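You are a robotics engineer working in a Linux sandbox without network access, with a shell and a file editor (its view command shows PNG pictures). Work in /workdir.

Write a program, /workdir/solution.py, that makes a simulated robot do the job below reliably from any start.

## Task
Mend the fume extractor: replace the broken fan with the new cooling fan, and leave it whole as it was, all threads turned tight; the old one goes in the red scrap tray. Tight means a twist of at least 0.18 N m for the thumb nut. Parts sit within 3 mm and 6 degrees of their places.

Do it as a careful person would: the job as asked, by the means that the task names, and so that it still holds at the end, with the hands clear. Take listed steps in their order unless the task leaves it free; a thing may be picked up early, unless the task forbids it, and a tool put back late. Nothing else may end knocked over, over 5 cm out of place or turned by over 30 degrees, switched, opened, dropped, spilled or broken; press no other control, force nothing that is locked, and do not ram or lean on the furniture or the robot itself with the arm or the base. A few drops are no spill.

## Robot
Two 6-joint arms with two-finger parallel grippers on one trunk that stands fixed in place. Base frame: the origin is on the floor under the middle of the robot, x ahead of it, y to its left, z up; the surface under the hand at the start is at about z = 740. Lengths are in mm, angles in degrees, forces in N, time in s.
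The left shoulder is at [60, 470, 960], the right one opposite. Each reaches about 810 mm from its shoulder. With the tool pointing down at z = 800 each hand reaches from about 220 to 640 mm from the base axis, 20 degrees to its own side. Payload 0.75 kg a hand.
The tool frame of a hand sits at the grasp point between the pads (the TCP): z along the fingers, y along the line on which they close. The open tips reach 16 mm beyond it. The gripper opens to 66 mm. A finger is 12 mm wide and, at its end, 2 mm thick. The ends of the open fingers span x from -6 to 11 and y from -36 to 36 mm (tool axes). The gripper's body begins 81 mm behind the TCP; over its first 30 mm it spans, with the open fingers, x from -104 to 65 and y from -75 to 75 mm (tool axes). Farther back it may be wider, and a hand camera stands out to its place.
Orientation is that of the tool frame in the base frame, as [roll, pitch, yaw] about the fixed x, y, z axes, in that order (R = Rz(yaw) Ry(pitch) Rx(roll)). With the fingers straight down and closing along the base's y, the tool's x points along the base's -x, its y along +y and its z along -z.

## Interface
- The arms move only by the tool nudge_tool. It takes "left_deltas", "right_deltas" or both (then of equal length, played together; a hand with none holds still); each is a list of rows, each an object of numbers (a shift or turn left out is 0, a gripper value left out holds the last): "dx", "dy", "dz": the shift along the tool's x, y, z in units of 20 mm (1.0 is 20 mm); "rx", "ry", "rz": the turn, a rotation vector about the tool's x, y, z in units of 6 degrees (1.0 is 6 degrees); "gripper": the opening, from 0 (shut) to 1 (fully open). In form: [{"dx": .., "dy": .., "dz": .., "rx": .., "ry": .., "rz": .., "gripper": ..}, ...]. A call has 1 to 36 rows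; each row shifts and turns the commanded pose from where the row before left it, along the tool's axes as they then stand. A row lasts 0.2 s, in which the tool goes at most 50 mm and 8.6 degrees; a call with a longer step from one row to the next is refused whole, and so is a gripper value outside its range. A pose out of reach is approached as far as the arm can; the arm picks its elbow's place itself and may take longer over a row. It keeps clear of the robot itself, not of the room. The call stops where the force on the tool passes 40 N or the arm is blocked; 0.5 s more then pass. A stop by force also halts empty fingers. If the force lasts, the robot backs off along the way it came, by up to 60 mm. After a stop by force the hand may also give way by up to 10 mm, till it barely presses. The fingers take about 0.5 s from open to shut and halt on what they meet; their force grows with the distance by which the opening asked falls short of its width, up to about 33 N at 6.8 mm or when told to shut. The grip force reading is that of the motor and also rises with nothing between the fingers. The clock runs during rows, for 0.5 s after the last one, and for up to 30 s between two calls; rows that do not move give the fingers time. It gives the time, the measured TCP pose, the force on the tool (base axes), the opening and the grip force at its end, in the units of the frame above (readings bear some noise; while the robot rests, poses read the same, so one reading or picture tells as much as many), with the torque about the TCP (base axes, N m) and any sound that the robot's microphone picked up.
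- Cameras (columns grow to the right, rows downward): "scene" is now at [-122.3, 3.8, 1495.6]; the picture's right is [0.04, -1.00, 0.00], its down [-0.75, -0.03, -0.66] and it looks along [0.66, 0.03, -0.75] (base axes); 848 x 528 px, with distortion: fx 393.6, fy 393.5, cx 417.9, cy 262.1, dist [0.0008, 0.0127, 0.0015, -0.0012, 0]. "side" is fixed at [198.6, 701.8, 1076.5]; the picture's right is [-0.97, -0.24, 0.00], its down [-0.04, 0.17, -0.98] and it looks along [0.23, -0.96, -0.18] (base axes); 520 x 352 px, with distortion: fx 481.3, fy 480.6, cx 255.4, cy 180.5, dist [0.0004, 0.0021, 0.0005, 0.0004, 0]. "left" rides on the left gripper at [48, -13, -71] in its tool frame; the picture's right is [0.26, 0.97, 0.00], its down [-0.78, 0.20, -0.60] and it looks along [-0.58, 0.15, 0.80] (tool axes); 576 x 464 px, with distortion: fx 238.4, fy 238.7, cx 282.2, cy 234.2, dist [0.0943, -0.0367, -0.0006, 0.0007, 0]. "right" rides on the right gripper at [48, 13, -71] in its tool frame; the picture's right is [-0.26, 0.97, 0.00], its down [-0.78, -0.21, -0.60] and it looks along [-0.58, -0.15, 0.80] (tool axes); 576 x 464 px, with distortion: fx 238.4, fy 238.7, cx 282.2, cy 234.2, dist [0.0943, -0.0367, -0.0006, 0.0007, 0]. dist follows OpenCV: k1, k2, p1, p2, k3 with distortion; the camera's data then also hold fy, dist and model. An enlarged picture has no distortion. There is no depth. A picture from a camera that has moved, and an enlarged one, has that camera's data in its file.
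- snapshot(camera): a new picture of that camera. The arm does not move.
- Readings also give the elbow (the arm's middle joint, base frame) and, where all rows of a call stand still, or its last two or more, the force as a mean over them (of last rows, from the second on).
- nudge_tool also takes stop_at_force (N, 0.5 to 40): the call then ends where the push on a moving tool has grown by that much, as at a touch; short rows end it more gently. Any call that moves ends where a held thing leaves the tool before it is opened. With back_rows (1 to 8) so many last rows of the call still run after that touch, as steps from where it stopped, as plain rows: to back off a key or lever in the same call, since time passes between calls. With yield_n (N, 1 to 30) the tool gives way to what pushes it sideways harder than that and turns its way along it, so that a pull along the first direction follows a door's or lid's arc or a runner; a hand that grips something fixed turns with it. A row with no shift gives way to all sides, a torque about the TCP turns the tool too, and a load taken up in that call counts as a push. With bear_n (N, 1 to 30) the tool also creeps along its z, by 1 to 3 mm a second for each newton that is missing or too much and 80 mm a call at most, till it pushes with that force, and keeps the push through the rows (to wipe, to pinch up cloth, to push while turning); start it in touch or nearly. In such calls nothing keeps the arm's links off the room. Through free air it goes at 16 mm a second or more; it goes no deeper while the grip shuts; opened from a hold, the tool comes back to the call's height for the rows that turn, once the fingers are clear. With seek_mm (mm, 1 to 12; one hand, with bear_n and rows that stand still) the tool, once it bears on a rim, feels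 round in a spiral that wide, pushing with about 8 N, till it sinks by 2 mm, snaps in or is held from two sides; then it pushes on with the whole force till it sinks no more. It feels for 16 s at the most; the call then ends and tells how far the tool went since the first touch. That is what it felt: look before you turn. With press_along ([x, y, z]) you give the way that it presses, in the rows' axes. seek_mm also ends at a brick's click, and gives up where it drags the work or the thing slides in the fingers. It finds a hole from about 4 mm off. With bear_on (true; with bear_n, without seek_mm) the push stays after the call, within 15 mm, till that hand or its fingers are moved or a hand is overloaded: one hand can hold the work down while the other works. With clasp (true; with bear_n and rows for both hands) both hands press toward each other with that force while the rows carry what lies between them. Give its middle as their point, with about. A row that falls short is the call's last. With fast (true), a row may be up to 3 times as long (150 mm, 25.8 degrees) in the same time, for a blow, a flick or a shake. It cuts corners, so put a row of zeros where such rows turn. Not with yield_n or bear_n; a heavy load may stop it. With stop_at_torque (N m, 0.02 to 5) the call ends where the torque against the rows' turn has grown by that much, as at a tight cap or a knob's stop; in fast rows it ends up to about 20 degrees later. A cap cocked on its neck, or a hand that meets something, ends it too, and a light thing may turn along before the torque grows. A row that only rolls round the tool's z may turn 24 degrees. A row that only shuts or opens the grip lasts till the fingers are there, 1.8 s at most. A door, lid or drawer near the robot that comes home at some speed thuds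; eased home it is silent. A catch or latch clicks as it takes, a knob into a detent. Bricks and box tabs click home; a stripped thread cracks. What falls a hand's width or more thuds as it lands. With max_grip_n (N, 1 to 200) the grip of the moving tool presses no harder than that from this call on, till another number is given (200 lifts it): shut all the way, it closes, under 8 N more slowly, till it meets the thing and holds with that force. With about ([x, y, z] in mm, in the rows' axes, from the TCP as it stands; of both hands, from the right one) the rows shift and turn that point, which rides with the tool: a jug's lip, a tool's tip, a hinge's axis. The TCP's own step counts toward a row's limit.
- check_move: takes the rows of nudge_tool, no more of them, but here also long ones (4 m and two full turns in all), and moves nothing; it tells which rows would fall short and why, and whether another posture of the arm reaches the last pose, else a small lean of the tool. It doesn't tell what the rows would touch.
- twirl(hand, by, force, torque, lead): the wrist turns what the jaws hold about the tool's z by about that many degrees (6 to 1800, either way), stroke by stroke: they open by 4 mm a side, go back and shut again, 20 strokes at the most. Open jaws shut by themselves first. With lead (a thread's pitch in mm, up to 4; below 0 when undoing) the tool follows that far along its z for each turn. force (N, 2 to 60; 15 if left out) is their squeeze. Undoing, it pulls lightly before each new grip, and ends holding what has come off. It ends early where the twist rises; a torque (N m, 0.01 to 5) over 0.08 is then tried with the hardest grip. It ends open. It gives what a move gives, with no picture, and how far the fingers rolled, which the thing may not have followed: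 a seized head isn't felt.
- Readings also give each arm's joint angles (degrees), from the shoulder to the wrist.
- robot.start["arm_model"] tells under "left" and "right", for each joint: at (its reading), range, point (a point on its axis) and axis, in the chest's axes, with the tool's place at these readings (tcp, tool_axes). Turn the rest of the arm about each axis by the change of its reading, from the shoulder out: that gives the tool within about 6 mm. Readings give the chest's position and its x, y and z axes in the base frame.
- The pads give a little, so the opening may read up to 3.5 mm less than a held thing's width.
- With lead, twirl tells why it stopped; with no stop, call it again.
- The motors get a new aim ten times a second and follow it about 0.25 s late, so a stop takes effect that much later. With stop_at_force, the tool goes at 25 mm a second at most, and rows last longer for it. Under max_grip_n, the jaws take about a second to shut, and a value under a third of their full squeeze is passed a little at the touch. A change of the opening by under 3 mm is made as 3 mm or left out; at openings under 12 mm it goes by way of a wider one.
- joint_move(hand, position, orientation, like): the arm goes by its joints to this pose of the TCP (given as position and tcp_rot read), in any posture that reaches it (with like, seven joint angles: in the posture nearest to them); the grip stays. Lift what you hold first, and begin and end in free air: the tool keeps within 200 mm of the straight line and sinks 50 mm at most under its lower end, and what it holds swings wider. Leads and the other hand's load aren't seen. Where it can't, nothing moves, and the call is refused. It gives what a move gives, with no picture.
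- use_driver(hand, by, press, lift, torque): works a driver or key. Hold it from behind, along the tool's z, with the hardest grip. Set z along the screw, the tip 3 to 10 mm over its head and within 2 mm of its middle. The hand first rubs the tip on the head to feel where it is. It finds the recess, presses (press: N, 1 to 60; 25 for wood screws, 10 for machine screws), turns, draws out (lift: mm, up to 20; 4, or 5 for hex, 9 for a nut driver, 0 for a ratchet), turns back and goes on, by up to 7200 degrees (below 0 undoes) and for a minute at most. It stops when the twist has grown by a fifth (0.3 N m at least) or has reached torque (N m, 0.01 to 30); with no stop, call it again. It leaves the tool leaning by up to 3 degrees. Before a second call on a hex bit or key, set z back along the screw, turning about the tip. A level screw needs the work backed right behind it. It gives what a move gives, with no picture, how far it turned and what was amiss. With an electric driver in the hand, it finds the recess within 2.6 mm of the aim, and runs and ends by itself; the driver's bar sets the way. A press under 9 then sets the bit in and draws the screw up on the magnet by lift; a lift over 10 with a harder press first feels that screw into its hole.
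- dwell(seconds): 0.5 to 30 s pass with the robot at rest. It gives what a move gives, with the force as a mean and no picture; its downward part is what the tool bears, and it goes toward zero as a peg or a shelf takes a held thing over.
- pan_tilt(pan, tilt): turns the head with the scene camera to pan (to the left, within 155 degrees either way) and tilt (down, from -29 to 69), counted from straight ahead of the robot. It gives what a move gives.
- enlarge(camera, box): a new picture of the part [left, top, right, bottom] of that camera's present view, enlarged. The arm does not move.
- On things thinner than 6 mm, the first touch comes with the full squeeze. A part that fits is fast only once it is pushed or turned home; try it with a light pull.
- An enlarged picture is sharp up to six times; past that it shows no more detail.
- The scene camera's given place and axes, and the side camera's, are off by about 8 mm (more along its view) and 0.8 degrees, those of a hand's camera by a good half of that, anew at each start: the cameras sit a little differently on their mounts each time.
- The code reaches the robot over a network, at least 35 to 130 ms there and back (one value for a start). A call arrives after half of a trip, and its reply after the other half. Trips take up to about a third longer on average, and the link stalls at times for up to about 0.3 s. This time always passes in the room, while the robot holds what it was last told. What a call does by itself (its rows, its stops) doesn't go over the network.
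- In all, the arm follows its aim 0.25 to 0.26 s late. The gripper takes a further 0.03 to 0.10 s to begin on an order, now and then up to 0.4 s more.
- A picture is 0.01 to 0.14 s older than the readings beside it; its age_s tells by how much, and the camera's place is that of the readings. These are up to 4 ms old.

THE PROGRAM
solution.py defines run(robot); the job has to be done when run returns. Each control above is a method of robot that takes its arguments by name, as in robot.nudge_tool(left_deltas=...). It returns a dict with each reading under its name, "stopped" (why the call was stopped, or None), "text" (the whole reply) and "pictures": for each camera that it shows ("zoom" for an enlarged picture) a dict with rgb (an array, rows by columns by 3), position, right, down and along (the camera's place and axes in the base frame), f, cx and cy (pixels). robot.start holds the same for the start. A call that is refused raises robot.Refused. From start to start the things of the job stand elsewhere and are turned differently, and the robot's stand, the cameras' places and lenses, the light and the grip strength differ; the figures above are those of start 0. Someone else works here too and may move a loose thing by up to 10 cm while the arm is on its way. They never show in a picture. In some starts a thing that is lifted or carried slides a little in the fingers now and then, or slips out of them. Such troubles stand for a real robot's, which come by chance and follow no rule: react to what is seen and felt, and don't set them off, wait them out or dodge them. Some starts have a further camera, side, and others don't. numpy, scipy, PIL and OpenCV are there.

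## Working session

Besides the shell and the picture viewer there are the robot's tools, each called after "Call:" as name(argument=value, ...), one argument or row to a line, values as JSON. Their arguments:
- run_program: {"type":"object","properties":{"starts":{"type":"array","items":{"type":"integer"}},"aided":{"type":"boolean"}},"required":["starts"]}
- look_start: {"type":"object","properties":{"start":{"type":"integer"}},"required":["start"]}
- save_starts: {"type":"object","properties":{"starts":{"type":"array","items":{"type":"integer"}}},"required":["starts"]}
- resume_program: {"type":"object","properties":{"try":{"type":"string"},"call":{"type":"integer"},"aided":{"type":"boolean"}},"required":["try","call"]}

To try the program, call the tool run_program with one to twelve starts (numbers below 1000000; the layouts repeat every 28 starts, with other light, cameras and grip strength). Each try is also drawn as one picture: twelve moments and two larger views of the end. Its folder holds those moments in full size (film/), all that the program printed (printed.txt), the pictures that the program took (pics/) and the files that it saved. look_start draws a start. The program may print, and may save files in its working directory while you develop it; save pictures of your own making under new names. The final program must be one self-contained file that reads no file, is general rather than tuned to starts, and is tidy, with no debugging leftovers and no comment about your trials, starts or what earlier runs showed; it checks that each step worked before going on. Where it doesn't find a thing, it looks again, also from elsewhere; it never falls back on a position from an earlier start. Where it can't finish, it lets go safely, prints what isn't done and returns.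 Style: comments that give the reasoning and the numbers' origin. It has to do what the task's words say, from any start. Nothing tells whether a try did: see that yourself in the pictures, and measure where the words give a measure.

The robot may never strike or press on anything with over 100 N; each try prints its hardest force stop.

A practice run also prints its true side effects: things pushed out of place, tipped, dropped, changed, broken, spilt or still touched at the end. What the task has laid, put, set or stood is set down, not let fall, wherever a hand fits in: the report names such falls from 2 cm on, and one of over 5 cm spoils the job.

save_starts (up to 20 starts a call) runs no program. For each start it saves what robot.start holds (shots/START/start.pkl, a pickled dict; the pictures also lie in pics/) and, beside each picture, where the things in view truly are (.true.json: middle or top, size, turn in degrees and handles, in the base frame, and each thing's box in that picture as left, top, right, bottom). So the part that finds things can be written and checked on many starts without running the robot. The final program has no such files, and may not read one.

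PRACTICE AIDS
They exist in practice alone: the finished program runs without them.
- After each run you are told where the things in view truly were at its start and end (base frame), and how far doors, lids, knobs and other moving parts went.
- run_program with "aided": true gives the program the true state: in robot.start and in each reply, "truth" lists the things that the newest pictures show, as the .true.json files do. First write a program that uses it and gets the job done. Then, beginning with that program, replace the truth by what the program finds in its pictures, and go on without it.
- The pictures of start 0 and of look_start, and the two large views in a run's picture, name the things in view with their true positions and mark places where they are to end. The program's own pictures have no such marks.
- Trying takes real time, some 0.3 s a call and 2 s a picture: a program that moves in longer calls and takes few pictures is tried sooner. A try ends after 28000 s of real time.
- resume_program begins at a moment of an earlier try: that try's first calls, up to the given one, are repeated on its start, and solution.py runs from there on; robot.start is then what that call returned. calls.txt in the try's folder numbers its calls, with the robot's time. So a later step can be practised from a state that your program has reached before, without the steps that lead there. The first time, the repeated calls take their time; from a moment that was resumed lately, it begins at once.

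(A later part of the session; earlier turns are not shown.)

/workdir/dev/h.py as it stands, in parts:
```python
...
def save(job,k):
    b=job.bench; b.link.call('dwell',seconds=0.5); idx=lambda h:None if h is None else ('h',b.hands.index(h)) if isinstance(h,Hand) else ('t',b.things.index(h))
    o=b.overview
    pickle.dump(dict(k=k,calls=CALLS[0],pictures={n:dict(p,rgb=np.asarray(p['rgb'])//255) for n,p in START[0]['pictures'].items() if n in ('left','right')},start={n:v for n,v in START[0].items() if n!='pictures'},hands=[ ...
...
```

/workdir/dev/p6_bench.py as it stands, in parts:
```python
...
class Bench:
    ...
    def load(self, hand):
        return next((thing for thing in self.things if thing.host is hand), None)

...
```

```bash
cd /workdir/dev; cat p3_kin.py p4_shapes.py
```

```text
# ----------------------------------------------------------------------------------------------
# Arm kinematics
# ----------------------------------------------------------------------------------------------


class Chain:
    """Forward and inverse kinematics of one arm, from robot.start["arm_model"]."""

    def __init__(self, model, chest):
        self.used = [k for k, (low, high) in enumerate(model["range"]) if high > low]
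        self.home = np.array(model["at"], float)[self.used]
        self.range = np.array(model["range"], float)[self.used]
        self.points = apply(chest, np.array(model["point"], float)[self.used])
        self.axes = unit(np.array(model["axis"], float)[self.used] @ chest[:3, :3].T)
        axes = Rotation.from_matrix(np.array(model["tool_axes"], float).T).as_matrix()
        self.tool = chest @ frame(axes, model["tcp"])

    def joints(self, q):
        """The tool's pose, and each joint's point and axis."""
        turns = Rotation.from_rotvec(self.axes * np.radians(q - self.home)[:, None]).as_matrix()
        T, points, axes = np.eye(4), [], []
        for rot, point, axis in zip(turns, self.points, self.axes):
            points.append(apply(T, point))
            axes.append(T[:3, :3] @ axis)
            T = T @ frame(rot, point - rot @ point)
        return T @ self.tool, np.array(points), np.array(axes)

    def pose(self, q):
        return self.joints(q)[0]

    def solve(self, goal, q):
        """Joint angles near q that give this pose, or None where there are none."""
        q = np.array(q, float)
        for _ in range(60):
            T, points, axes = self.joints(q)
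            miss = np.r_[goal[:3, 3] - T[:3, 3], 200 * twist(goal @ inv(T))[3:]]
            if norm(miss) < 0.01:
                return q
            J = np.vstack([np.cross(axes, T[:3, 3] - points).T, 200 * axes.T])
            step = np.degrees(np.linalg.solve(J.T @ J + np.eye(6), J.T @ miss))
            q += step * min(1.0, 20 / max(np.abs(step).max(), 1e-9))
            q = np.clip(q, self.range[:, 0], self.range[:, 1])
        return None


# ----------------------------------------------------------------------------------------------
# The things. Sizes were measured in close pictures. Each frame has its origin under the middle
# of the thing, z up, and x along its length.
# ----------------------------------------------------------------------------------------------

BOARD_Z = 748.0  # the bench at 740 and the 8 mm parts board on it
DECK_Z = 40.0  # top of the extractor's base, where the fans and the shroud stand
STACK_H = 47.0  # shroud 24, filter 13, grille 10
STUD_X, STUD_TOP = 65.0, 99.0
FAN_X, FAN_H = 25.5, 20.0
SIDES = (-1, 1)
SQUARE = ((1, 1), (-1, 1), (-1, -1), (1, -1))
NUT_H, NUT_R = 14.0, 12.5
TRAY_FLOOR = 4.0
BOARD_HALF = np.array([320.0, 150.0])
TIP = 16.0  # the fingertips reach this far beyond the TCP
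PAD = np.array([2.5, 0.0, 9.0])  # the middle of the patch where a finger touches, in the tool frame


def make_base():
    shape = Shape()
    # a 180 x 84 mm box with edges rounded to 4 mm
    for z in (36.0, 5.0):
        for s in (-1, 1):
            shape.rod((-86, 38 * s, z), (86, 38 * s, z), 4, BLUE, 4, 0.15 if z > 20 else 0.7)
            shape.rod((86 * s, -38, z), (86 * s, 38, z), 4, BLUE, 4, 0.15 if z > 20 else 0.7)
    corners = [(86 * sx, 38 * sy, z) for sx in (-1, 1) for sy in (-1, 1) for z in (5.0, 36.0)]
    for low, high in zip(corners[::2], corners[1::2]):
        shape.rod(low, high, 4, BLUE, 4, 0.15)
    shape.block(90, 42, 4, 0, DECK_Z)
    ways = unit([w for w in np.ndindex(3, 3, 3) if w != (1, 1, 1)] - np.ones(3))
    shape.blocks[0] = np.c_[ways, np.max(ways @ np.transpose(corners), 1) + 3.9]
    for side in SIDES:
        shape.circle(21.5, DECK_Z, DULL, centre=(side * FAN_X, 0))  # the vent under a fan
        shape.block(3, 3, 3, DECK_Z, STUD_TOP, centre=(side * STUD_X, 0))
    return shape


def make_layer(height, contrast, side="top"):
    """What shroud, filter and grille have in common: the outline, and the holes for the studs."""
    shape = Shape()
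    shape.ring(76, 29, 5.7, height, contrast, side, slack=0.15)
    for s in SIDES:
        shape.circle(3.35, height, DARK, centre=(s * STUD_X, 0), step=1.8)
    shape.block(76, 29, 5.7, 0, height)
    return shape


def make_shroud():
    shape = make_layer(24, WARM, "rim")
    shape.ring(76, 29, 5.7, 0, WARM, "above", slack=0.15)
    for side in SIDES:
        shape.circle(22.25, 24, DARK, centre=(side * FAN_X, 0))
    return shape


def make_filter():
    shape = make_layer(13, LIGHT)
    shape.ring(53.6, 24.7, 1.5, 13, DARK, slack=0.2)
    return shape


def make_grille(slots=True):
    shape = make_layer(10, BLUE, "rim")
    shape.ring(76, 29, 5.7, 0, BLUE, "above", slack=0.15)
    add_slots(shape, 10, slots)
    return shape


def add_slots(shape, z, wanted):
    for k in range(12 if wanted else 0):
        shape.ring(2.87, 22.76, 2.87, z, DARK, centre=((k - 5.5) * 8.594, 0), step=6)


def make_stack(slots=True):
    """Shroud, filter and grille, one on the other."""
    shape = Shape()
    shape.ring(76, 29, 5.7, 0, WARM, "above", slack=0.15)
    shape.ring(76, 29, 5.7, 24, WARM, "below")
    shape.ring(76, 29, 5.7, 37, BLUE, "above")
    shape.ring(76, 29, 5.7, STACK_H, BLUE, slack=0.15)
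    add_slots(shape, STACK_H, slots)
    shape.block(76, 29, 5.7, 0, STACK_H)
    return shape


def make_nut():
    shape = Shape()
    shape.circle(NUT_R, NUT_H, YELLOW, step=2)
    shape.circle(3.3, NUT_H, DARK, step=1.3)
    shape.rod((0, 0, 4), (0, 0, NUT_H), NUT_R, YELLOW, 2, 0.25)
    shape.block(NUT_R - 0.2, NUT_R - 0.2, NUT_R - 0.2, 3, NUT_H)
    return shape


def make_tumbled_nut():
    """As it looks from any side: a 10 mm disc, with a 4 mm boss under it. The lower half is drawn upside down."""
    upper, lower = Shape(), Shape()
    for half, foot in ((upper, 4), (lower, 0)):
        half.circle(NUT_R, foot + 10, YELLOW, "rim", step=2)
        half.circle(NUT_R, foot, YELLOW, "foot", step=2, slack=0.25)
        half.circle(3.3, NUT_H, DARK, step=1.0)
    upper.rod((0, 0, 4), (0, 0, NUT_H), NUT_R, YELLOW, 2, 0.25)
    upper.block(NUT_R - 0.2, NUT_R - 0.2, NUT_R - 0.2, 4, NUT_H)
    lower.block(6.8, 6.8, 6.8, 10, NUT_H)
    return upper.joined(lower, turned_over(NUT_H))


def make_tumbled_fan():
    """Its frame alone, which is alike on both faces, and dark even against the red tray."""
    half, dim = Shape(), (-0.55, 0.0, -0.45)
    half.ring(25, 25, 3.5, FAN_H, dim, "rim", step=3, slack=0.2)
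    half.ring(25, 25, 3.5, 0, dim, "foot", step=3, slack=0.3)
    half.circle(23.05, FAN_H, DARK, step=5)
    for sx, sy in SQUARE:
        half.circle(2.0, FAN_H, DARK, centre=(20 * sx, 20 * sy), step=1.2)
        half.rod((21.5 * sx, 21.5 * sy, FAN_H / 2), (21.5 * sx, 21.5 * sy, FAN_H - 1), 3.5, dim)
    half.block(25, 25, 3.5, 0, FAN_H)
    return half.joined(half, turned_over(FAN_H))


def make_fan(white=True):
    shape = Shape()
    shape.ring(25, 25, 3.5, FAN_H, DULL, "rim", step=3)
    shape.ring(25, 25, 3.5, FAN_H, DARK, "below", step=3)
    shape.ring(25, 25, 3.5, 0, DARK, "above", step=3, slack=0.3)
    shape.circle(23.05, FAN_H, DARK, step=3)
    for sx, sy in SQUARE:
        shape.circle(2.0, FAN_H, DARK, centre=(20 * sx, 20 * sy), step=1.2)
        shape.rod((21.5 * sx, 21.5 * sy, 1), (21.5 * sx, 21.5 * sy, FAN_H - 1), 3.5, DULL)
    if white:
        shape.circle(10.25, 18.25, LIGHT, slack=0.2)
    shape.block(25, 25, 3.5, 0, 18.25)
    return shape


def make_tray():
    shape = Shape()
    shape.ring(55, 50, 9, 30, RED, "lip", step=5, slack=0.6)
    shape.ring(54, 49, 9, 0, RED, "above", step=5, slack=1.2)
    for sx, sy in SQUARE:
        shape.rod((46 * sx, 41 * sy, 3), (46 * sx, 41 * sy, 27), 8.7, RED, 5, 1.0)
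    shape.block(54, 49, 9, 0, TRAY_FLOOR)
    for s in SIDES:
        shape.block(2, 47, 2, 0, 29.5, centre=(52.5 * s, 0))
        shape.block(52, 2, 2, 0, 29.5, centre=(0, 47.5 * s))
    return shape


def make_board():
    """The parts board, which is less green than the mat; its frame lies in its top face."""
    shape = Shape()
    shape.ring(*BOARD_HALF, 12, 0, RED, "rim", step=12, slack=0.3)
    shape.ring(*BOARD_HALF, 12, -8, RED, "above", step=12, slack=0.5)
    return shape


def make_fingers(gap):
    """The outline of both fingers as their own camera sees it, in the tool frame."""
    shape = Shape()
    for s in (-1, 1):
        def at(x, y, z):
            return np.array([x, s * (gap / 2 + y), z])
        face = (48, 0, -71)
        shape.line(at(7.9, 3.0, 14), at(12.75, 13.3, -10), (0, -s, 0), face, DARK, 2, 0.05)
        shape.line(at(6.0, -0.08, TIP), at(-0.8, -0.08, TIP), (0, s, -1), face, DARK, 0.6, 0.05)
        shape.line(at(-3.0, 0.12, 14), at(-13.05, 2.86, -14), (1, s, 0), face, DARK, 2, 0.05)
    return shape


def make_jaws(gap):
    """Blocks a little larger than the fingers."""
    shape = Shape()
    for s in SIDES:
        rims = ((TIP + 0.7, -3, 8.3, -0.7, 3), (-14, -14.5, 15, 2, 16.5), (-32, -21, 20, 3.5, 25))
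        shape.hull([(x, s * (gap / 2 + y), z) for z, *xy in rims for x in xy[:2] for y in xy[2:]])
        shape.hull([(x, s * (gap / 2 + y), z) for x in (-25, 27) for y in (2, 32) for z in (-32, -81)])
    return shape


def make_gripper():
    """The gripper's body as the robot's data give it, and a housing round its camera."""
    shape = Shape()
    shape.hull([(x, y, z) for x in (-104, 65) for y in (-75, 75) for z in (-81, -230)])
    shape.hull([(x, y, z) for x in (25, 75) for y in (-35, 35) for z in (-52, -110)])
    return shape


def turned_over(height):
    return shift(z=height) @ turn("x", 180)


def nut_seat(side, lift=0.0):
    return shift(side * STUD_X, 0, DECK_Z + STACK_H + lift)


def fan_seat(side, lift=0.0):
    return shift(side * FAN_X, 0, DECK_Z + lift)


BASE, STACK, PLAIN_STACK, NUT = make_base(), make_stack(), make_stack(False), make_nut()
WHITE_FAN, ANY_FAN, TRAY, BOARD, GRIPPER = make_fan(), make_fan(False), make_tray(), make_board(), make_gripper()
TUMBLED_NUT, TUMBLED_FAN = make_tumbled_nut(), make_tumbled_fan()
```

Call:
run_program(
  starts=[275,276,277,278,279,280,281,282,283,284,285,286],
  aided=true,
)

```text
start 275: the program ran to its end; ended at 945 s after 565 calls; force stops 0; side effects: none; picture: runs/067_start275/film.png
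truly, at the start (base frame, mm): fume extractor base middle [421.0, 7.0, 797.0], turned -77.0 degrees; cooling fan middle [305.0, -115.0, 758.0], turned 70.0 degrees; fan shroud middle [421.0, 7.0, 800.0], turned -77.0 degrees; carbon filter middle [421.0, 7.0, 818.0], turned -77.0 degrees; intake grille middle [421.0, 7.0, 830.0], turned -77.0 degrees; thumb nut middle [406.0, 70.0, 842.0], turned -77.0 degrees; thumb nut middle [436.0, -57.0, 842.0], turned -77.0 degrees; red scrap tray top [503.0, -285.0, 752.0], turned -91.0 degrees; grey parts board middle [447.0, -39.0, 744.0], turned -91.0 degrees; red scrap tray middle [503.0, -285.0, 763.0], turned -91.0 degrees; fume extractor leaflet middle [715.0, -40.0, 873.0], turned -90.0 degrees
truly, at the end (base frame, mm): fume extractor base middle [412.0, 6.0, 797.0], turned -83.0 degrees; cooling fan middle [415.0, -19.0, 798.0], turned 7.0 degrees; fan shroud middle [412.0, 5.0, 800.0], turned -82.0 degrees; carbon filter middle [412.0, 5.0, 818.0], turned -82.0 degrees; intake grille middle [412.0, 5.0, 830.0], turned -82.0 degrees; thumb nut middle [403.0, 70.0, 842.0], turned -10.0 degrees; thumb nut middle [420.0, -59.0, 842.0], turned -21.0 degrees; broken fan middle [504.0, -284.0, 762.0], turned -150.0 degrees; red scrap tray top [503.0, -285.0, 752.0], turned -91.0 degrees; red scrap tray middle [503.0, -285.0, 763.0], turned -91.0 degrees; orange cloth middle [654.0, 427.0, 766.0], its own corners [[540.0, 469.0, 741.0], [680.0, 443.0, 741.0], [796.0, 349.0, 741.0], [598.0, 468.0, 800.0]], 19% lying open
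all done 565

start 276: the program ran to its end; ended at 936 s after 566 calls; force stops 0; side effects: none; picture: runs/067_start276/film.png
truly, at the start (base frame, mm): fume extractor base middle [443.0, 94.0, 797.0], turned -106.0 degrees; cooling fan middle [334.0, -109.0, 757.0], turned 50.0 degrees; fan shroud middle [443.0, 94.0, 800.0], turned -106.0 degrees; carbon filter middle [443.0, 94.0, 818.0], turned -106.0 degrees; intake grille middle [443.0, 94.0, 830.0], turned -106.0 degrees; thumb nut middle [461.0, 157.0, 842.0], turned -106.0 degrees; thumb nut middle [425.0, 32.0, 842.0], turned -106.0 degrees; red scrap tray top [424.0, -264.0, 752.0], turned 25.0 degrees; red scrap tray middle [424.0, -264.0, 763.0], turned 25.0 degrees; grey parts board middle [488.0, -14.0, 744.0], turned -89.0 degrees
truly, at the end (base frame, mm): fume extractor base middle [445.0, 96.0, 797.0], turned -106.0 degrees; cooling fan middle [439.0, 72.0, 798.0], turned -16.0 degrees; fan shroud middle [445.0, 96.0, 800.0], turned -105.0 degrees; carbon filter middle [445.0, 96.0, 818.0], turned -105.0 degrees; intake grille middle [445.0, 96.0, 830.0], turned -105.0 degrees; thumb nut middle [463.0, 159.0, 842.0], turned -3.0 degrees; thumb nut middle [428.0, 34.0, 842.0], turned -85.0 degrees; broken fan middle [424.0, -263.0, 762.0], turned 25.0 degrees; red scrap tray top [424.0, -264.0, 752.0], turned 25.0 degrees; red scrap tray middle [424.0, -264.0, 763.0], turned 25.0 degrees
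all done 566

start 277: the program ran to its end; ended at 885 s after 560 calls; force stops 0; side effects: none; picture: runs/067_start277/film.png
truly, at the start (base frame, mm): fume extractor base middle [434.0, 6.0, 797.0], turned -56.0 degrees; cooling fan middle [370.0, -172.0, 758.0], turned 40.0 degrees; fan shroud middle [434.0, 6.0, 800.0], turned -56.0 degrees; carbon filter middle [434.0, 6.0, 818.0], turned -56.0 degrees; intake grille middle [434.0, 6.0, 830.0], turned -56.0 degrees; thumb nut middle [398.0, 60.0, 842.0], turned -56.0 degrees; thumb nut middle [471.0, -48.0, 842.0], turned -56.0 degrees; red scrap tray top [509.0, -316.0, 752.0], turned -89.0 degrees; grey parts board middle [445.0, -72.0, 744.0], turned -89.0 degrees; red scrap tray middle [509.0, -316.0, 763.0], turned -89.0 degrees
truly, at the end (base frame, mm): fume extractor base middle [427.0, 2.0, 797.0], turned -59.0 degrees; cooling fan middle [440.0, -20.0, 798.0], turned -150.0 degrees; fan shroud middle [427.0, 3.0, 800.0], turned -60.0 degrees; carbon filter middle [427.0, 3.0, 818.0], turned -60.0 degrees; intake grille middle [427.0, 3.0, 830.0], turned -60.0 degrees; thumb nut middle [394.0, 58.0, 842.0], turned 161.0 degrees; thumb nut middle [460.0, -54.0, 842.0], turned 86.0 degrees; broken fan middle [514.0, -316.0, 762.0], turned -166.0 degrees; red scrap tray top [508.0, -316.0, 752.0], turned -89.0 degrees; red scrap tray middle [508.0, -316.0, 763.0], turned -89.0 degrees; orange cloth middle [654.0, 427.0, 766.0], its own corners [[540.0, 469.0, 741.0], [680.0, 443.0, 741.0], [796.0, 349.0, 741.0], [598.0, 468.0, 800.0]], 19% lying open; grey parts board middle [445.0, -72.0, 744.0], turned -89.0 degrees
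all done 560

start 278: the program ran to its end; ended at 922 s after 540 calls; force stops 0; side effects: none; picture: runs/067_start278/film.png
truly, at the start (base frame, mm): fume extractor base middle [388.0, 55.0, 797.0], turned -89.0 degrees; cooling fan middle [532.0, -107.0, 758.0], turned -169.0 degrees; fan shroud middle [388.0, 55.0, 800.0], turned -89.0 degrees; carbon filter middle [388.0, 56.0, 818.0], turned -89.0 degrees; intake grille middle [388.0, 56.0, 830.0], turned -89.0 degrees; thumb nut middle [387.0, 120.0, 842.0], turned -89.0 degrees; thumb nut middle [388.0, -9.0, 842.0], turned -89.0 degrees; red scrap tray top [502.0, -325.0, 752.0], turned -89.0 degrees; grey parts board middle [436.0, -81.0, 744.0], turned -89.0 degrees
truly, at the end (base frame, mm): fume extractor base middle [384.0, 52.0, 797.0], turned -90.0 degrees; cooling fan middle [384.0, 27.0, 798.0], turned 90.0 degrees; fan shroud middle [385.0, 51.0, 800.0], turned -90.0 degrees; carbon filter middle [384.0, 51.0, 818.0], turned -90.0 degrees; intake grille middle [385.0, 51.0, 830.0], turned -90.0 degrees; thumb nut middle [384.0, 117.0, 842.0], turned 40.0 degrees; thumb nut middle [384.0, -13.0, 842.0], turned -52.0 degrees; broken fan middle [501.0, -324.0, 762.0], turned -164.0 degrees; red scrap tray top [502.0, -325.0, 752.0], turned -89.0 degrees; red scrap tray middle [502.0, -325.0, 763.0], turned -89.0 degrees; orange cloth middle [654.0, 377.0, 766.0], its own corners [[540.0, 419.0, 741.0], [680.0, 393.0, 741.0], [796.0, 299.0, 741.0], [598.0, 418.0, 800.0]], 19% lying open; grey parts board middle [436.0, -81.0, 744.0], turned -89.0 degrees
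(381) Try 1 failed, since the thumb nut is not where it was.
all done 540

start 279: the program ran to its end; ended at 921 s after 543 calls; force stops 0; side effects: none; picture: runs/067_start279/film.png
truly, at the start (base frame, mm): fume extractor base middle [454.0, -79.0, 797.0], turned -58.0 degrees; cooling fan middle [298.0, -116.0, 758.0], turned 84.0 degrees; fan shroud middle [454.0, -79.0, 800.0], turned -58.0 degrees; carbon filter middle [454.0, -79.0, 818.0], turned -58.0 degrees; intake grille middle [454.0, -79.0, 830.0], turned -58.0 degrees; thumb nut middle [419.0, -24.0, 842.0], turned -58.0 degrees; thumb nut middle [489.0, -134.0, 842.0], turned -58.0 degrees; red scrap tray top [410.0, -310.0, 752.0], turned -77.0 degrees; grey parts board middle [447.0, -52.0, 744.0], turned -91.0 degrees; red scrap tray middle [410.0, -310.0, 763.0], turned -77.0 degrees; fume extractor leaflet middle [718.0, 4.0, 873.0], turned -90.0 degrees
truly, at the end (base frame, mm): fume extractor base middle [456.0, -80.0, 797.0], turned -57.0 degrees; cooling fan middle [471.0, -101.0, 798.0], turned 123.0 degrees; fan shroud middle [456.0, -80.0, 800.0], turned -56.0 degrees; carbon filter middle [456.0, -79.0, 818.0], turned -56.0 degrees; intake grille middle [456.0, -79.0, 830.0], turned -56.0 degrees; thumb nut middle [421.0, -25.0, 842.0], turned 110.0 degrees; thumb nut middle [492.0, -134.0, 842.0], turned -138.0 degrees; broken fan middle [413.0, -310.0, 762.0], turned -152.0 degrees; red scrap tray top [410.0, -310.0, 752.0], turned -77.0 degrees; red scrap tray middle [410.0, -310.0, 763.0], turned -77.0 degrees; orange cloth middle [654.0, 427.0, 766.0], its own corners [[540.0, 469.0, 741.0], [680.0, 443.0, 741.0], [796.0, 349.0, 741.0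], [598.0, 468.0, 800.0]], 19% lying open
all done 543

start 280: the program ran to its end; ended at 909 s after 538 calls; force stops 0; side effects: none; picture: runs/067_start280/film.png
truly, at the start (base frame, mm): fume extractor base middle [479.0, 77.0, 797.0], turned -127.0 degrees; cooling fan middle [346.0, -87.0, 758.0], turned 75.0 degrees; fan shroud middle [479.0, 77.0, 800.0], turned -127.0 degrees; carbon filter middle [479.0, 77.0, 818.0], turned -127.0 degrees; intake grille middle [479.0, 77.0, 830.0], turned -127.0 degrees; thumb nut middle [519.0, 129.0, 842.0], turned -127.0 degrees; thumb nut middle [440.0, 26.0, 842.0], turned -127.0 degrees; red scrap tray top [501.0, -282.0, 752.0], turned -91.0 degrees; grey parts board middle [445.0, -37.0, 744.0], turned -91.0 degrees; red scrap tray middle [501.0, -282.0, 763.0], turned -91.0 degrees; fume extractor leaflet middle [715.0, -40.0, 873.0], turned -90.0 degrees
truly, at the end (base frame, mm): fume extractor base middle [483.0, 79.0, 797.0], turned -127.0 degrees; cooling fan middle [468.0, 58.0, 798.0], turned 53.0 degrees; fan shroud middle [484.0, 79.0, 800.0], turned -127.0 degrees; carbon filter middle [484.0, 79.0, 818.0], turned -127.0 degrees; intake grille middle [484.0, 79.0, 830.0], turned -127.0 degrees; thumb nut middle [522.0, 131.0, 842.0], turned 41.0 degrees; thumb nut middle [444.0, 27.0, 842.0], turned 104.0 degrees; broken fan middle [503.0, -281.0, 762.0], turned -151.0 degrees; red scrap tray top [501.0, -282.0, 752.0], turned -91.0 degrees; red scrap tray middle [501.0, -282.0, 763.0], turned -91.0 degrees; orange cloth middle [654.0, 427.0, 766.0], its own corners [[540.0, 469.0, 741.0], [680.0, 443.0, 741.0], [796.0, 349.0, 741.0], [598.0, 468.0, 800.0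]], 19% lying open
Looking from elsewhere, since the right hand's camera does not show its fingers well.
all done 538

start 281: the program ran to its end; ended at 953 s after 599 calls; force stops 0; side effects: none; picture: runs/067_start281/film.png
truly, at the start (base frame, mm): fume extractor base middle [461.0, -62.0, 797.0], turned -101.0 degrees; cooling fan middle [300.0, -72.0, 758.0], turned 40.0 degrees; fan shroud middle [461.0, -62.0, 800.0], turned -101.0 degrees; carbon filter middle [461.0, -62.0, 818.0], turned -101.0 degrees; intake grille middle [461.0, -62.0, 830.0], turned -101.0 degrees; thumb nut middle [473.0, 2.0, 842.0], turned -101.0 degrees; thumb nut middle [449.0, -126.0, 842.0], turned -101.0 degrees; red scrap tray top [503.0, -264.0, 752.0], turned -89.0 degrees; grey parts board middle [437.0, -20.0, 744.0], turned -89.0 degrees; red scrap tray middle [503.0, -264.0, 763.0], turned -89.0 degrees; fume extractor leaflet middle [713.0, -31.0, 873.0], turned -89.0 degrees
truly, at the end (base frame, mm): fume extractor base middle [458.0, -60.0, 797.0], turned -99.0 degrees; cooling fan middle [454.0, -85.0, 798.0], turned -9.0 degrees; fan shroud middle [458.0, -61.0, 800.0], turned -98.0 degrees; carbon filter middle [458.0, -61.0, 818.0], turned -98.0 degrees; intake grille middle [458.0, -61.0, 830.0], turned -98.0 degrees; thumb nut middle [467.0, 4.0, 842.0], turned -56.0 degrees; thumb nut middle [448.0, -124.0, 842.0], turned -18.0 degrees; broken fan middle [504.0, -263.0, 762.0], turned -149.0 degrees; red scrap tray top [503.0, -264.0, 752.0], turned -89.0 degrees; red scrap tray middle [503.0, -264.0, 763.0], turned -89.0 degrees; orange cloth middle [654.0, 427.0, 766.0], its own corners [[540.0, 469.0, 741.0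], [680.0, 443.0, 741.0], [796.0, 349.0, 741.0], [598.0, 468.0, 800.0]], 19% lying open
(126) Try 1 failed, since the left hand was stopped: stopped in row 6 (left hand): the held thing left the tool; the commanded pose is now the measured one.
(285) Try 1 failed, since the thumb nut is not where it was.
all done 599

start 282: the program ran to its end; ended at 891 s after 533 calls; force stops 0; side effects: none; picture: runs/067_start282/film.png
truly, at the start (base frame, mm): fume extractor base middle [468.0, 71.0, 797.0], turned -50.0 degrees; cooling fan middle [301.0, -93.0, 758.0], turned 117.0 degrees; fan shroud middle [468.0, 71.0, 800.0], turned -50.0 degrees; carbon filter middle [468.0, 71.0, 818.0], turned -50.0 degrees; intake grille middle [468.0, 71.0, 830.0], turned -50.0 degrees; thumb nut middle [427.0, 122.0, 842.0], turned -50.0 degrees; thumb nut middle [510.0, 21.0, 842.0], turned -50.0 degrees; red scrap tray top [414.0, -332.0, 752.0], turned 90.0 degrees; grey parts board middle [446.0, -57.0, 744.0], turned -90.0 degrees; red scrap tray middle [414.0, -332.0, 763.0], turned 90.0 degrees; fume extractor leaflet middle [715.0, -90.0, 873.0], turned -90.0 degrees
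truly, at the end (base frame, mm): fume extractor base middle [465.0, 71.0, 797.0], turned -52.0 degrees; cooling fan middle [480.0, 51.0, 798.0], turned 128.0 degrees; fan shroud middle [464.0, 70.0, 800.0], turned -52.0 degrees; carbon filter middle [464.0, 70.0, 818.0], turned -52.0 degrees; intake grille middle [464.0, 70.0, 830.0], turned -52.0 degrees; thumb nut middle [425.0, 123.0, 842.0], turned -47.0 degrees; thumb nut middle [505.0, 20.0, 842.0], turned 79.0 degrees; broken fan middle [417.0, -332.0, 762.0], turned -164.0 degrees; red scrap tray top [414.0, -331.0, 752.0], turned 90.0 degrees; red scrap tray middle [414.0, -331.0, 763.0], turned 90.0 degrees; orange cloth middle [654.0, 377.0, 766.0], its own corners [[540.0, 419.0, 741.0], [680.0, 393.0, 741.0], [796.0, 299.0, 741.0], [598.0, 418.0, 800.0]], 19% lying open
all done 533

start 283: the program ran to its end; ended at 856 s after 532 calls; force stops 0; side effects: none; picture: runs/067_start283/film.png
truly, at the start (base frame, mm): fume extractor base middle [461.0, 110.0, 797.0], turned -74.0 degrees; cooling fan middle [512.0, -101.0, 758.0], turned -176.0 degrees; fan shroud middle [461.0, 110.0, 800.0], turned -74.0 degrees; carbon filter middle [461.0, 110.0, 818.0], turned -74.0 degrees; intake grille middle [461.0, 110.0, 830.0], turned -74.0 degrees; thumb nut middle [443.0, 173.0, 842.0], turned -74.0 degrees; thumb nut middle [480.0, 48.0, 842.0], turned -74.0 degrees; red scrap tray top [324.0, -257.0, 752.0], turned 77.0 degrees; grey parts board middle [429.0, -4.0, 744.0], turned -92.0 degrees; red scrap tray middle [324.0, -257.0, 763.0], turned 77.0 degrees; orange cloth middle [654.0, 427.0, 766.0], its own corners [[540.0, 469.0, 741.0], [680.0, 443.0, 741.0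], [796.0, 349.0, 741.0], [598.0, 468.0, 800.0]], 19% lying open; fume extractor leaflet middle [710.0, -31.0, 873.0], turned -92.0 degrees
truly, at the end (base frame, mm): fume extractor base middle [463.0, 115.0, 797.0], turned -73.0 degrees; cooling fan middle [470.0, 91.0, 798.0], turned 107.0 degrees; fan shroud middle [463.0, 114.0, 800.0], turned -73.0 degrees; carbon filter middle [464.0, 115.0, 818.0], turned -73.0 degrees; intake grille middle [463.0, 115.0, 830.0], turned -73.0 degrees; thumb nut middle [444.0, 177.0, 842.0], turned -148.0 degrees; thumb nut middle [482.0, 53.0, 842.0], turned 40.0 degrees; broken fan middle [325.0, -258.0, 762.0], turned -148.0 degrees; red scrap tray top [323.0, -257.0, 752.0], turned 77.0 degrees; red scrap tray middle [323.0, -257.0, 763.0], turned 77.0 degrees; orange cloth middle [654.0, 427.0, 766.0], its own corners [[540.0, 469.0, 741.0], [680.0, 443.0, 741.0], [796.0, 349.0, 741.0], [598.0, 468.0, 800.0]], 19% lying open
all done 532

start 284: the program ran to its end; ended at 891 s after 554 calls; force stops 0; side effects: none; picture: runs/067_start284/film.png
truly, at the start (base frame, mm): fume extractor base middle [387.0, -53.0, 797.0], turned -92.0 degrees; cooling fan middle [288.0, -14.0, 758.0], turned 161.0 degrees; fan shroud middle [387.0, -53.0, 800.0], turned -92.0 degrees; carbon filter middle [387.0, -53.0, 818.0], turned -92.0 degrees; intake grille middle [387.0, -53.0, 830.0], turned -92.0 degrees; thumb nut middle [389.0, 12.0, 842.0], turned -92.0 degrees; thumb nut middle [385.0, -118.0, 842.0], turned -92.0 degrees; red scrap tray top [352.0, -286.0, 752.0], turned -13.0 degrees; grey parts board middle [391.0, -81.0, 744.0], turned -88.0 degrees; red scrap tray middle [352.0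, -286.0, 763.0], turned -13.0 degrees; fume extractor leaflet middle [665.0, -40.0, 873.0], turned -90.0 degrees
truly, at the end (base frame, mm): fume extractor base middle [379.0, -49.0, 797.0], turned -91.0 degrees; cooling fan middle [379.0, -75.0, 798.0], turned -91.0 degrees; fan shroud middle [379.0, -49.0, 800.0], turned -90.0 degrees; carbon filter middle [379.0, -49.0, 818.0], turned -91.0 degrees; intake grille middle [379.0, -49.0, 830.0], turned -91.0 degrees; thumb nut middle [380.0, 16.0, 842.0], turned 68.0 degrees; thumb nut middle [379.0, -114.0, 842.0], turned 160.0 degrees; broken fan middle [352.0, -283.0, 762.0], turned -150.0 degrees; red scrap tray top [352.0, -285.0, 752.0], turned -13.0 degrees; red scrap tray middle [352.0, -285.0, 763.0], turned -13.0 degrees; orange cloth middle [604.0, 427.0, 766.0], its own corners [[490.0, 469.0, 741.0], [630.0, 443.0, 741.0], [746.0, 349.0, 741.0], [548.0, 468.0, 800.0]], 19% lying open; grey parts board middle [391.0, -81.0, 744.0], turned -88.0 degrees
all done 554

start 285: the program ran to its end; ended at 996 s after 593 calls; force stops 0; side effects: none; picture: runs/067_start285/film.png
truly, at the start (base frame, mm): fume extractor base middle [474.0, -85.0, 797.0], turned -117.0 degrees; cooling fan middle [368.0, -236.0, 758.0], turned -82.0 degrees; fan shroud middle [474.0, -85.0, 800.0], turned -117.0 degrees; carbon filter middle [474.0, -85.0, 818.0], turned -117.0 degrees; intake grille middle [474.0, -85.0, 830.0], turned -117.0 degrees; thumb nut middle [504.0, -27.0, 842.0], turned -117.0 degrees; thumb nut middle [444.0, -142.0, 842.0], turned -117.0 degrees; red scrap tray top [503.0, -292.0, 752.0], turned -90.0 degrees; red scrap tray middle [503.0, -292.0, 763.0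], turned -90.0 degrees; grey parts board middle [444.0, -47.0, 744.0], turned -90.0 degrees
truly, at the end (base frame, mm): fume extractor base middle [477.0, -94.0, 797.0], turned -118.0 degrees; cooling fan middle [465.0, -116.0, 798.0], turned -28.0 degrees; fan shroud middle [477.0, -93.0, 800.0], turned -118.0 degrees; carbon filter middle [477.0, -93.0, 818.0], turned -118.0 degrees; intake grille middle [477.0, -93.0, 830.0], turned -118.0 degrees; thumb nut middle [507.0, -36.0, 842.0], turned 96.0 degrees; thumb nut middle [446.0, -151.0, 842.0], turned -50.0 degrees; broken fan middle [503.0, -291.0, 762.0], turned -151.0 degrees; red scrap tray top [503.0, -292.0, 752.0], turned -90.0 degrees; red scrap tray middle [503.0, -292.0, 763.0], turned -90.0 degrees; orange cloth middle [654.0, 427.0, 766.0], its own corners [[540.0, 469.0, 741.0], [680.0, 443.0, 741.0], [796.0, 349.0, 741.0], [598.0, 468.0, 800.0]], 19% lying open
(273) Try 1 failed, since the left hand was stopped: stopped in row 5 (left hand): the held thing left the tool; the commanded pose is now the measured one.
The thumb nut has slipped out of the hand.
(296) Try 2 failed, since the left hand was stopped: stopped in row 7 (left hand): the held thing left the tool; the commanded pose is now the measured one.
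The thumb nut has slipped out of the hand.
all done 593

start 286: the program ran to its end; ended at 863 s after 547 calls; force stops 0; side effects: none; picture: runs/067_start286/film.png
truly, at the start (base frame, mm): fume extractor base middle [400.0, -75.0, 797.0], turned -74.0 degrees; cooling fan middle [331.0, -223.0, 758.0], turned -81.0 degrees; fan shroud middle [400.0, -75.0, 800.0], turned -74.0 degrees; carbon filter middle [400.0, -75.0, 818.0], turned -74.0 degrees; intake grille middle [400.0, -75.0, 830.0], turned -74.0 degrees; thumb nut middle [383.0, -12.0, 842.0], turned -74.0 degrees; thumb nut middle [418.0, -137.0, 842.0], turned -74.0 degrees; red scrap tray top [509.0, -297.0, 752.0], turned -90.0 degrees; grey parts board middle [449.0, -52.0, 744.0], turned -90.0 degrees; red scrap tray middle [509.0, -297.0, 763.0], turned -90.0 degrees; fume extractor leaflet middle [715.0, -40.0, 873.0], turned -90.0 degrees
truly, at the end (base frame, mm): fume extractor base middle [405.0, -78.0, 797.0], turned -74.0 degrees; cooling fan middle [412.0, -103.0, 798.0], turned 15.0 degrees; fan shroud middle [405.0, -78.0, 800.0], turned -74.0 degrees; carbon filter middle [405.0, -78.0, 818.0], turned -74.0 degrees; intake grille middle [405.0, -78.0, 830.0], turned -74.0 degrees; thumb nut middle [387.0, -16.0, 842.0], turned 41.0 degrees; thumb nut middle [423.0, -141.0, 842.0], turned -1.0 degrees; broken fan middle [509.0, -297.0, 762.0], turned -165.0 degrees; red scrap tray top [509.0, -297.0, 752.0], turned -90.0 degrees; red scrap tray middle [509.0, -297.0, 763.0], turned -90.0 degrees; orange cloth middle [654.0, 427.0, 766.0], its own corners [[540.0, 469.0, 741.0], [680.0, 443.0, 741.0], [796.0, 349.0, 741.0], [598.0, 468.0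, 800.0]], 19% lying open
all done 547
```

```bash
cd /workdir; ls shots | head -40 | tr '\n' ' '; ls shots/0 shots/0/pics 2>/dev/null; python3 - <<'EOF'
import json,glob
f=sorted(glob.glob('/workdir/shots/0/pics/*scene*.true.json')+glob.glob('/workdir/shots/0/*scene*.true.json'))
d=json.load(open(f[0]))
for t in (d if isinstance(d,list) else d.get('things',d)): print(t)
EOF
ls runs/067_start275/pics | wc -l; grep -n "STEP" runs/067_start275/log.txt
```

```text
0 1 10 11 12 13 14 15 16 17 18 19 2 20 21 22 23 24 25 26 27 3 4 5 6 7 8 9 shots/0:
pics
start.pkl

shots/0/pics:
000_left.json
000_left.png
000_left.true.json
000_right.json
000_right.png
000_right.true.json
000_scene.json
000_scene.png
000_scene.true.json
000_side.json
000_side.png
000_side.true.json
{'name': 'fume extractor base', 'centre': [479.0, 77.0, 797.0], 'size': [180.0, 84.0, 99.0], 'yaw': -127.0, 'tilt': 0, 'foot_top_z': [748.0, 847.0], 'box': [362, 234, 441, 305]}
{'name': 'cooling fan', 'centre': [346.0, -87.0, 758.0], 'size': [50.0, 50.0, 20.0], 'yaw': 75.0, 'tilt': 0, 'foot_top_z': [748.0, 768.0], 'box': [458, 310, 485, 339]}
{'name': 'fan shroud', 'centre': [479.0, 77.0, 800.0], 'size': [152.0, 58.0, 24.0], 'yaw': -127.0, 'tilt': 0, 'foot_top_z': [788.0, 812.0], 'box': [368, 251, 433, 289]}
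{'name': 'carbon filter', 'centre': [479.0, 77.0, 818.0], 'size': [152.0, 58.0, 13.0], 'yaw': -127.0, 'tilt': 0, 'foot_top_z': [812.0, 825.0], 'box': [368, 247, 433, 282]}
{'name': 'intake grille', 'centre': [479.0, 77.0, 830.0], 'size': [152.0, 58.0, 10.0], 'yaw': -127.0, 'tilt': 0, 'foot_top_z': [825.0, 835.0], 'box': [368, 235, 433, 278]}
{'name': 'thumb nut', 'centre': [519.0, 129.0, 842.0], 'size': [26.0, 26.0, 14.0], 'yaw': -127.0, 'tilt': 0, 'foot_top_z': [835.0, 849.0], 'box': [373, 230, 383, 241]}
{'name': 'thumb nut', 'centre': [440.0, 26.0, 842.0], 'size': [26.0, 26.0, 14.0], 'yaw': -127.0, 'tilt': 0, 'foot_top_z': [835.0, 849.0], 'box': [416, 258, 428, 269]}
{'name': 'red scrap tray', 'top': [501.0, -282.0, 752.0], 'size': [102.0, 92.0], 'yaw': -91.0}
{'name': 'red scrap tray', 'centre': [501.0, -282.0, 763.0], 'size': [110.0, 100.0, 30.0], 'yaw': -91.0, 'tilt': 0, 'foot_top_z': [748.0, 778.0], 'box': [525, 252, 579, 293]}
{'name': 'grey parts board', 'centre': [445.0, -37.0, 744.0], 'size': [640.0, 300.0, 8.0], 'yaw': -91.0, 'tilt': 0, 'foot_top_z': [740.0, 748.0], 'box': [298, 239, 601, 357]}
{'name': 'fume extractor leaflet', 'centre': [715.0, -40.0, 873.0], 'size': [420.0, 193.0, 265.0], 'yaw': -90.0, 'tilt': 0, 'foot_top_z': [740.0, 1005.0], 'box': [370, 115, 544, 243]}
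274
1:[0 0] STEP 0 find the things
32:[22 33] STEP 1 bring the extractor within reach
81:[42 65] STEP 2 take off the first nut
186:[92 191] STEP 3 take off the second nut
293:[140 315] STEP 4 lift off the cover
336:[163 349] STEP 5 find the broken fan
340:[167 355] STEP 6 put the broken fan in the scrap tray
377:[185 386] STEP 7 fit the new fan
453:[219 427] STEP 8 put the cover back
529:[259 485] STEP 9 screw on the first nut
747:[398 698] STEP 10 screw on the second nut
964:[535 898] STEP 11 slide the extractor back
998:[559 941] STEP 12 check the work
```

View /workdir/runs/067_start275/film.png

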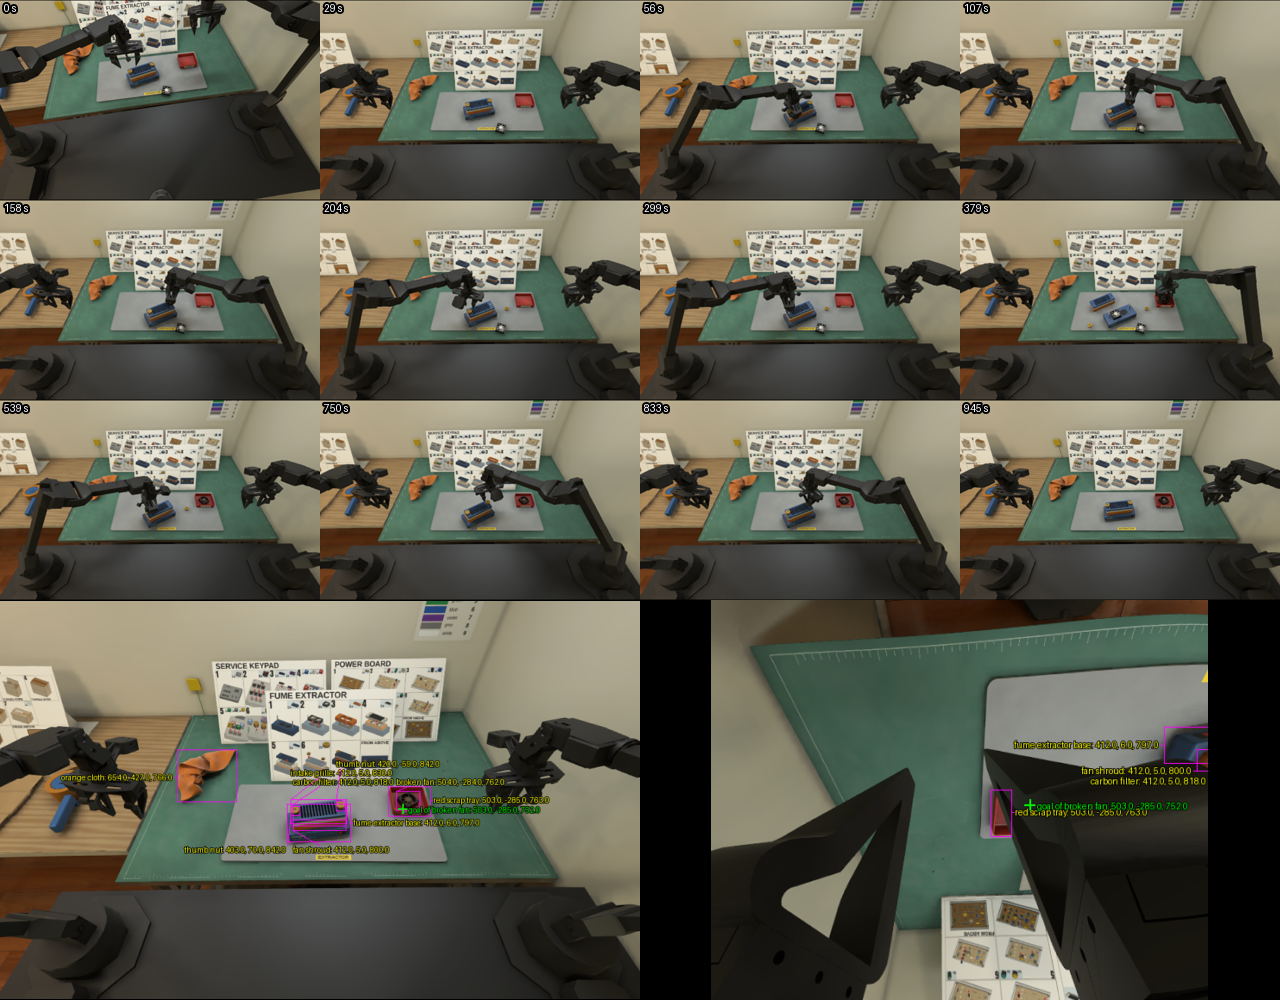

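```bash
cd /workdir; ls runs/067_start275/pics | grep png | sed -n 30,62p | tr '\n' ' '; sed -n 183,222p runs/067_start275/calls.txt | cut -c1-80
```

```text
109_right.png 115_right.png 121_left.png 123_left.png 126_left.png 130_left.png 133_left.png 136_left.png 139_left.png 142_left.png 146_left.png 150_left.png 154_left.png 156_left.png 160_left.png 165_left.png 170_left.png 175_left.png 177_left.png 179_left.png 181_left.png 186_left.png 190_left.png 195_left.png 199_zoom.png 204_right.png 206_right.png 210_right.png 213_right.png 219_right.png 223_right.png 225_right.png 230_right.png 183 383.7 s nudge_tool
184 383.8 s snapshot
185 385.8 s dwell
186 390.6 s nudge_tool
187 392.4 s nudge_tool
188 392.6 s snapshot
189 394.8 s nudge_tool
190 394.9 s snapshot
191 397.0 s nudge_tool
192 398.8 s nudge_tool
193 400.6 s nudge_tool
194 400.7 s snapshot
195 404.4 s nudge_tool
196 405.7 s nudge_tool
197 405.8 s snapshot
198 407.9 s nudge_tool
199 408.1 s snapshot
200 409.8 s nudge_tool
201 409.9 s snapshot
202 411.3 s nudge_tool
203 411.4 s snapshot
204 412.7 s nudge_tool
205 412.8 s snapshot
206 414.1 s nudge_tool
207 414.3 s snapshot
208 415.6 s nudge_tool
209 416.6 s nudge_tool
210 417.7 s nudge_tool
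211 418.7 s nudge_tool
212 419.8 s nudge_tool
213 420.9 s nudge_tool
214 421.0 s snapshot
215 422.5 s nudge_tool
216 423.8 s nudge_tool
217 425.4 s nudge_tool
218 425.6 s snapshot
219 427.4 s dwell
220 433.2 s nudge_tool
221 434.0 s joint_move
222 437.7 s nudge_tool
```

```bash
cd /workdir; python3 - <<'EOF'
from PIL import Image
import glob
d='runs/067_start275/pics/'
fs=sorted(f for f in glob.glob(d+'*.png'))
sel=[f for f in fs if 190<=int(f.split('/')[-1][:3])<=275]
print([f.split('/')[-1] for f in sel])
ims=[Image.open(f).convert('RGB') for f in sel if any(k in f for k in ('199_zoom','230_','232_','234_','236_','238_','240_','243_','245_','247_'))][:6]
W=Image.new('RGB',(1500,900))
for k,i in enumerate(ims):
    if i.size==(576,464): i=i.crop((130,70,450,358))
    W.paste(i.resize((500,450),Image.LANCZOS),(k%3*500,k//3*450))
W.save('pics/a.png')
EOF
```

```text
['190_left.png', '195_left.png', '199_zoom.png', '204_right.png', '206_right.png', '210_right.png', '213_right.png', '219_right.png', '223_right.png', '225_right.png', '230_right.png', '233_right.png', '235_right.png', '237_right.png', '239_right.png', '241_right.png', '243_right.png', '250_right.png', '255_right.png', '261_left.png', '263_left.png', '265_left.png', '270_left.png', '274_zoom.png', '275_zoom.png']
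```

View /workdir/pics/a.png

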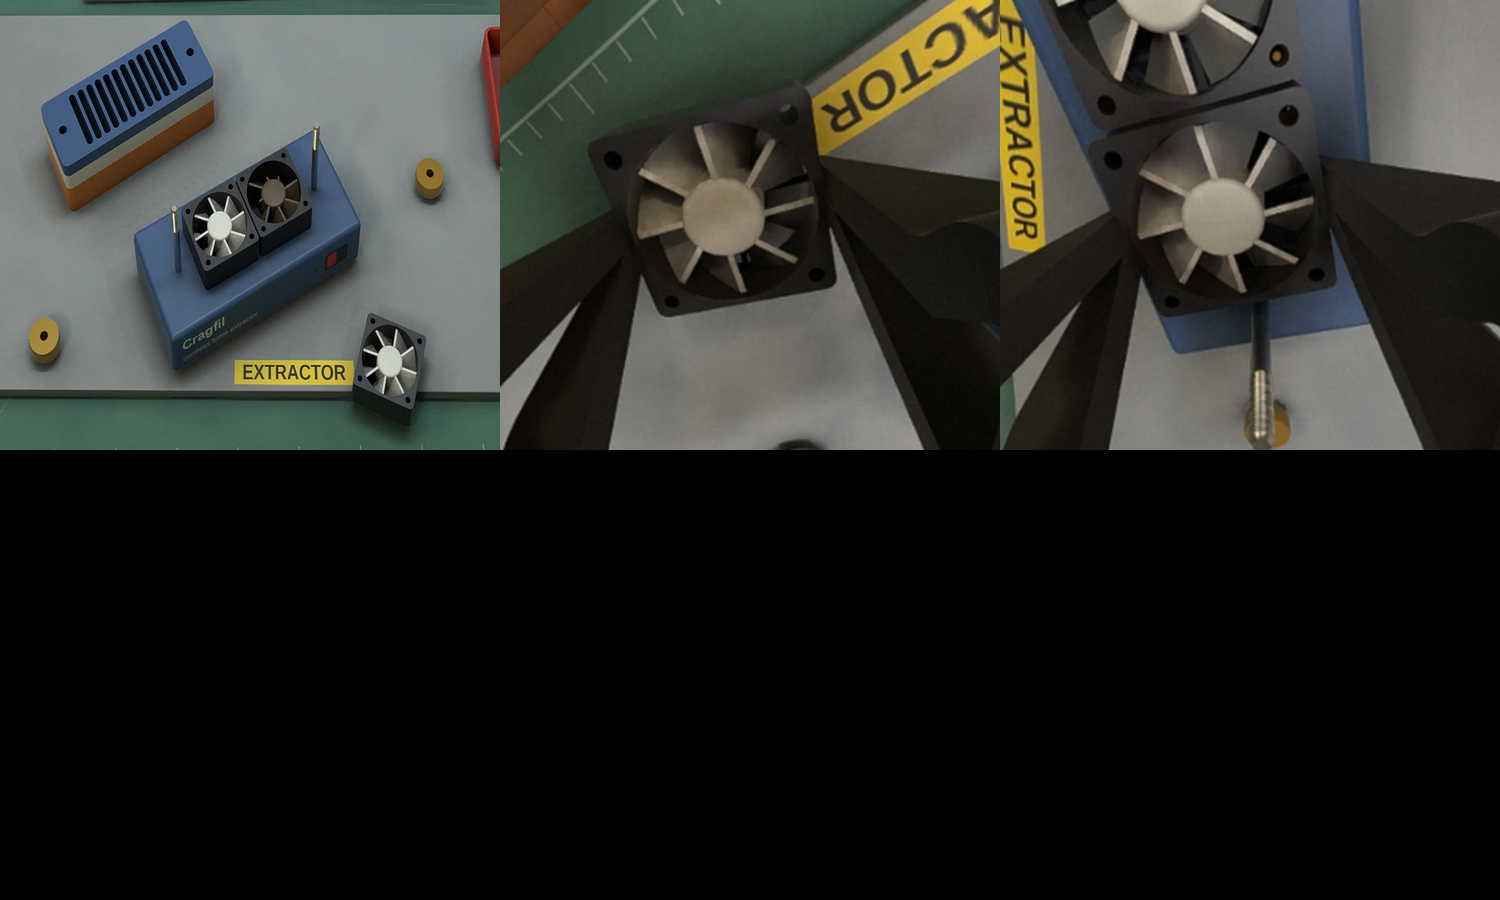

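```bash
cd /workdir/dev; cat ../runs/066_start268/printed.txt | cut -c1-200 | head -40; grep -n "CK\|STEP" ../runs/066_start268/log.txt | tail -6
```

```text
{2: 18, 4: 24, 6: 11, 7: 19}
[sab thumb nut 72] ! 74 ['heard: thud']
(75) Try 1 failed, since sabotage.
The thumb nut has slipped out of the hand.
[sab cover 146] (149) Try 1 failed, since sabotage.
The cover has slipped out of the hand.
(163) Try 2 failed, since the right hand can't reach [453. -73. 901.].
(175) Try 3 failed, since no hand can get at the grille.
(187) Try 4 failed, since the right hand can't reach [453. -73. 901.].
(199) Try 5 failed, since no hand can get at the grille.
(211) Try 6 failed, since the right hand can't reach [454. -71. 901.].
(223) Try 7 failed, since no hand can get at the grille.
(270) Try 8 failed, since no hand can get at the grille.
(281) Try 9 failed, since no hand can get at the grille.
(292) Try 10 failed, since no hand can get at the grille.
FAILED 4 lift off the cover 292 Trouble('10 tries failed')
extractor[398 -37 748 113] scrap[ 395 -295  748  140] new[ 331 -146  748   -1] thumb[ 481 -181  748   16] thumb[356 149 748 -29] grille[576 -32 748 -78] filter[ 470 -128  730  103] shroud[ 565 -246  7
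92:[37 60] CK 2@37
93:[37 60] STEP 2 take off the first nut
224:[86 175] CK 3@86
225:[86 175] STEP 3 take off the second nut
326:[132 284] CK 4@132
327:[132 284] STEP 4 lift off the cover
```

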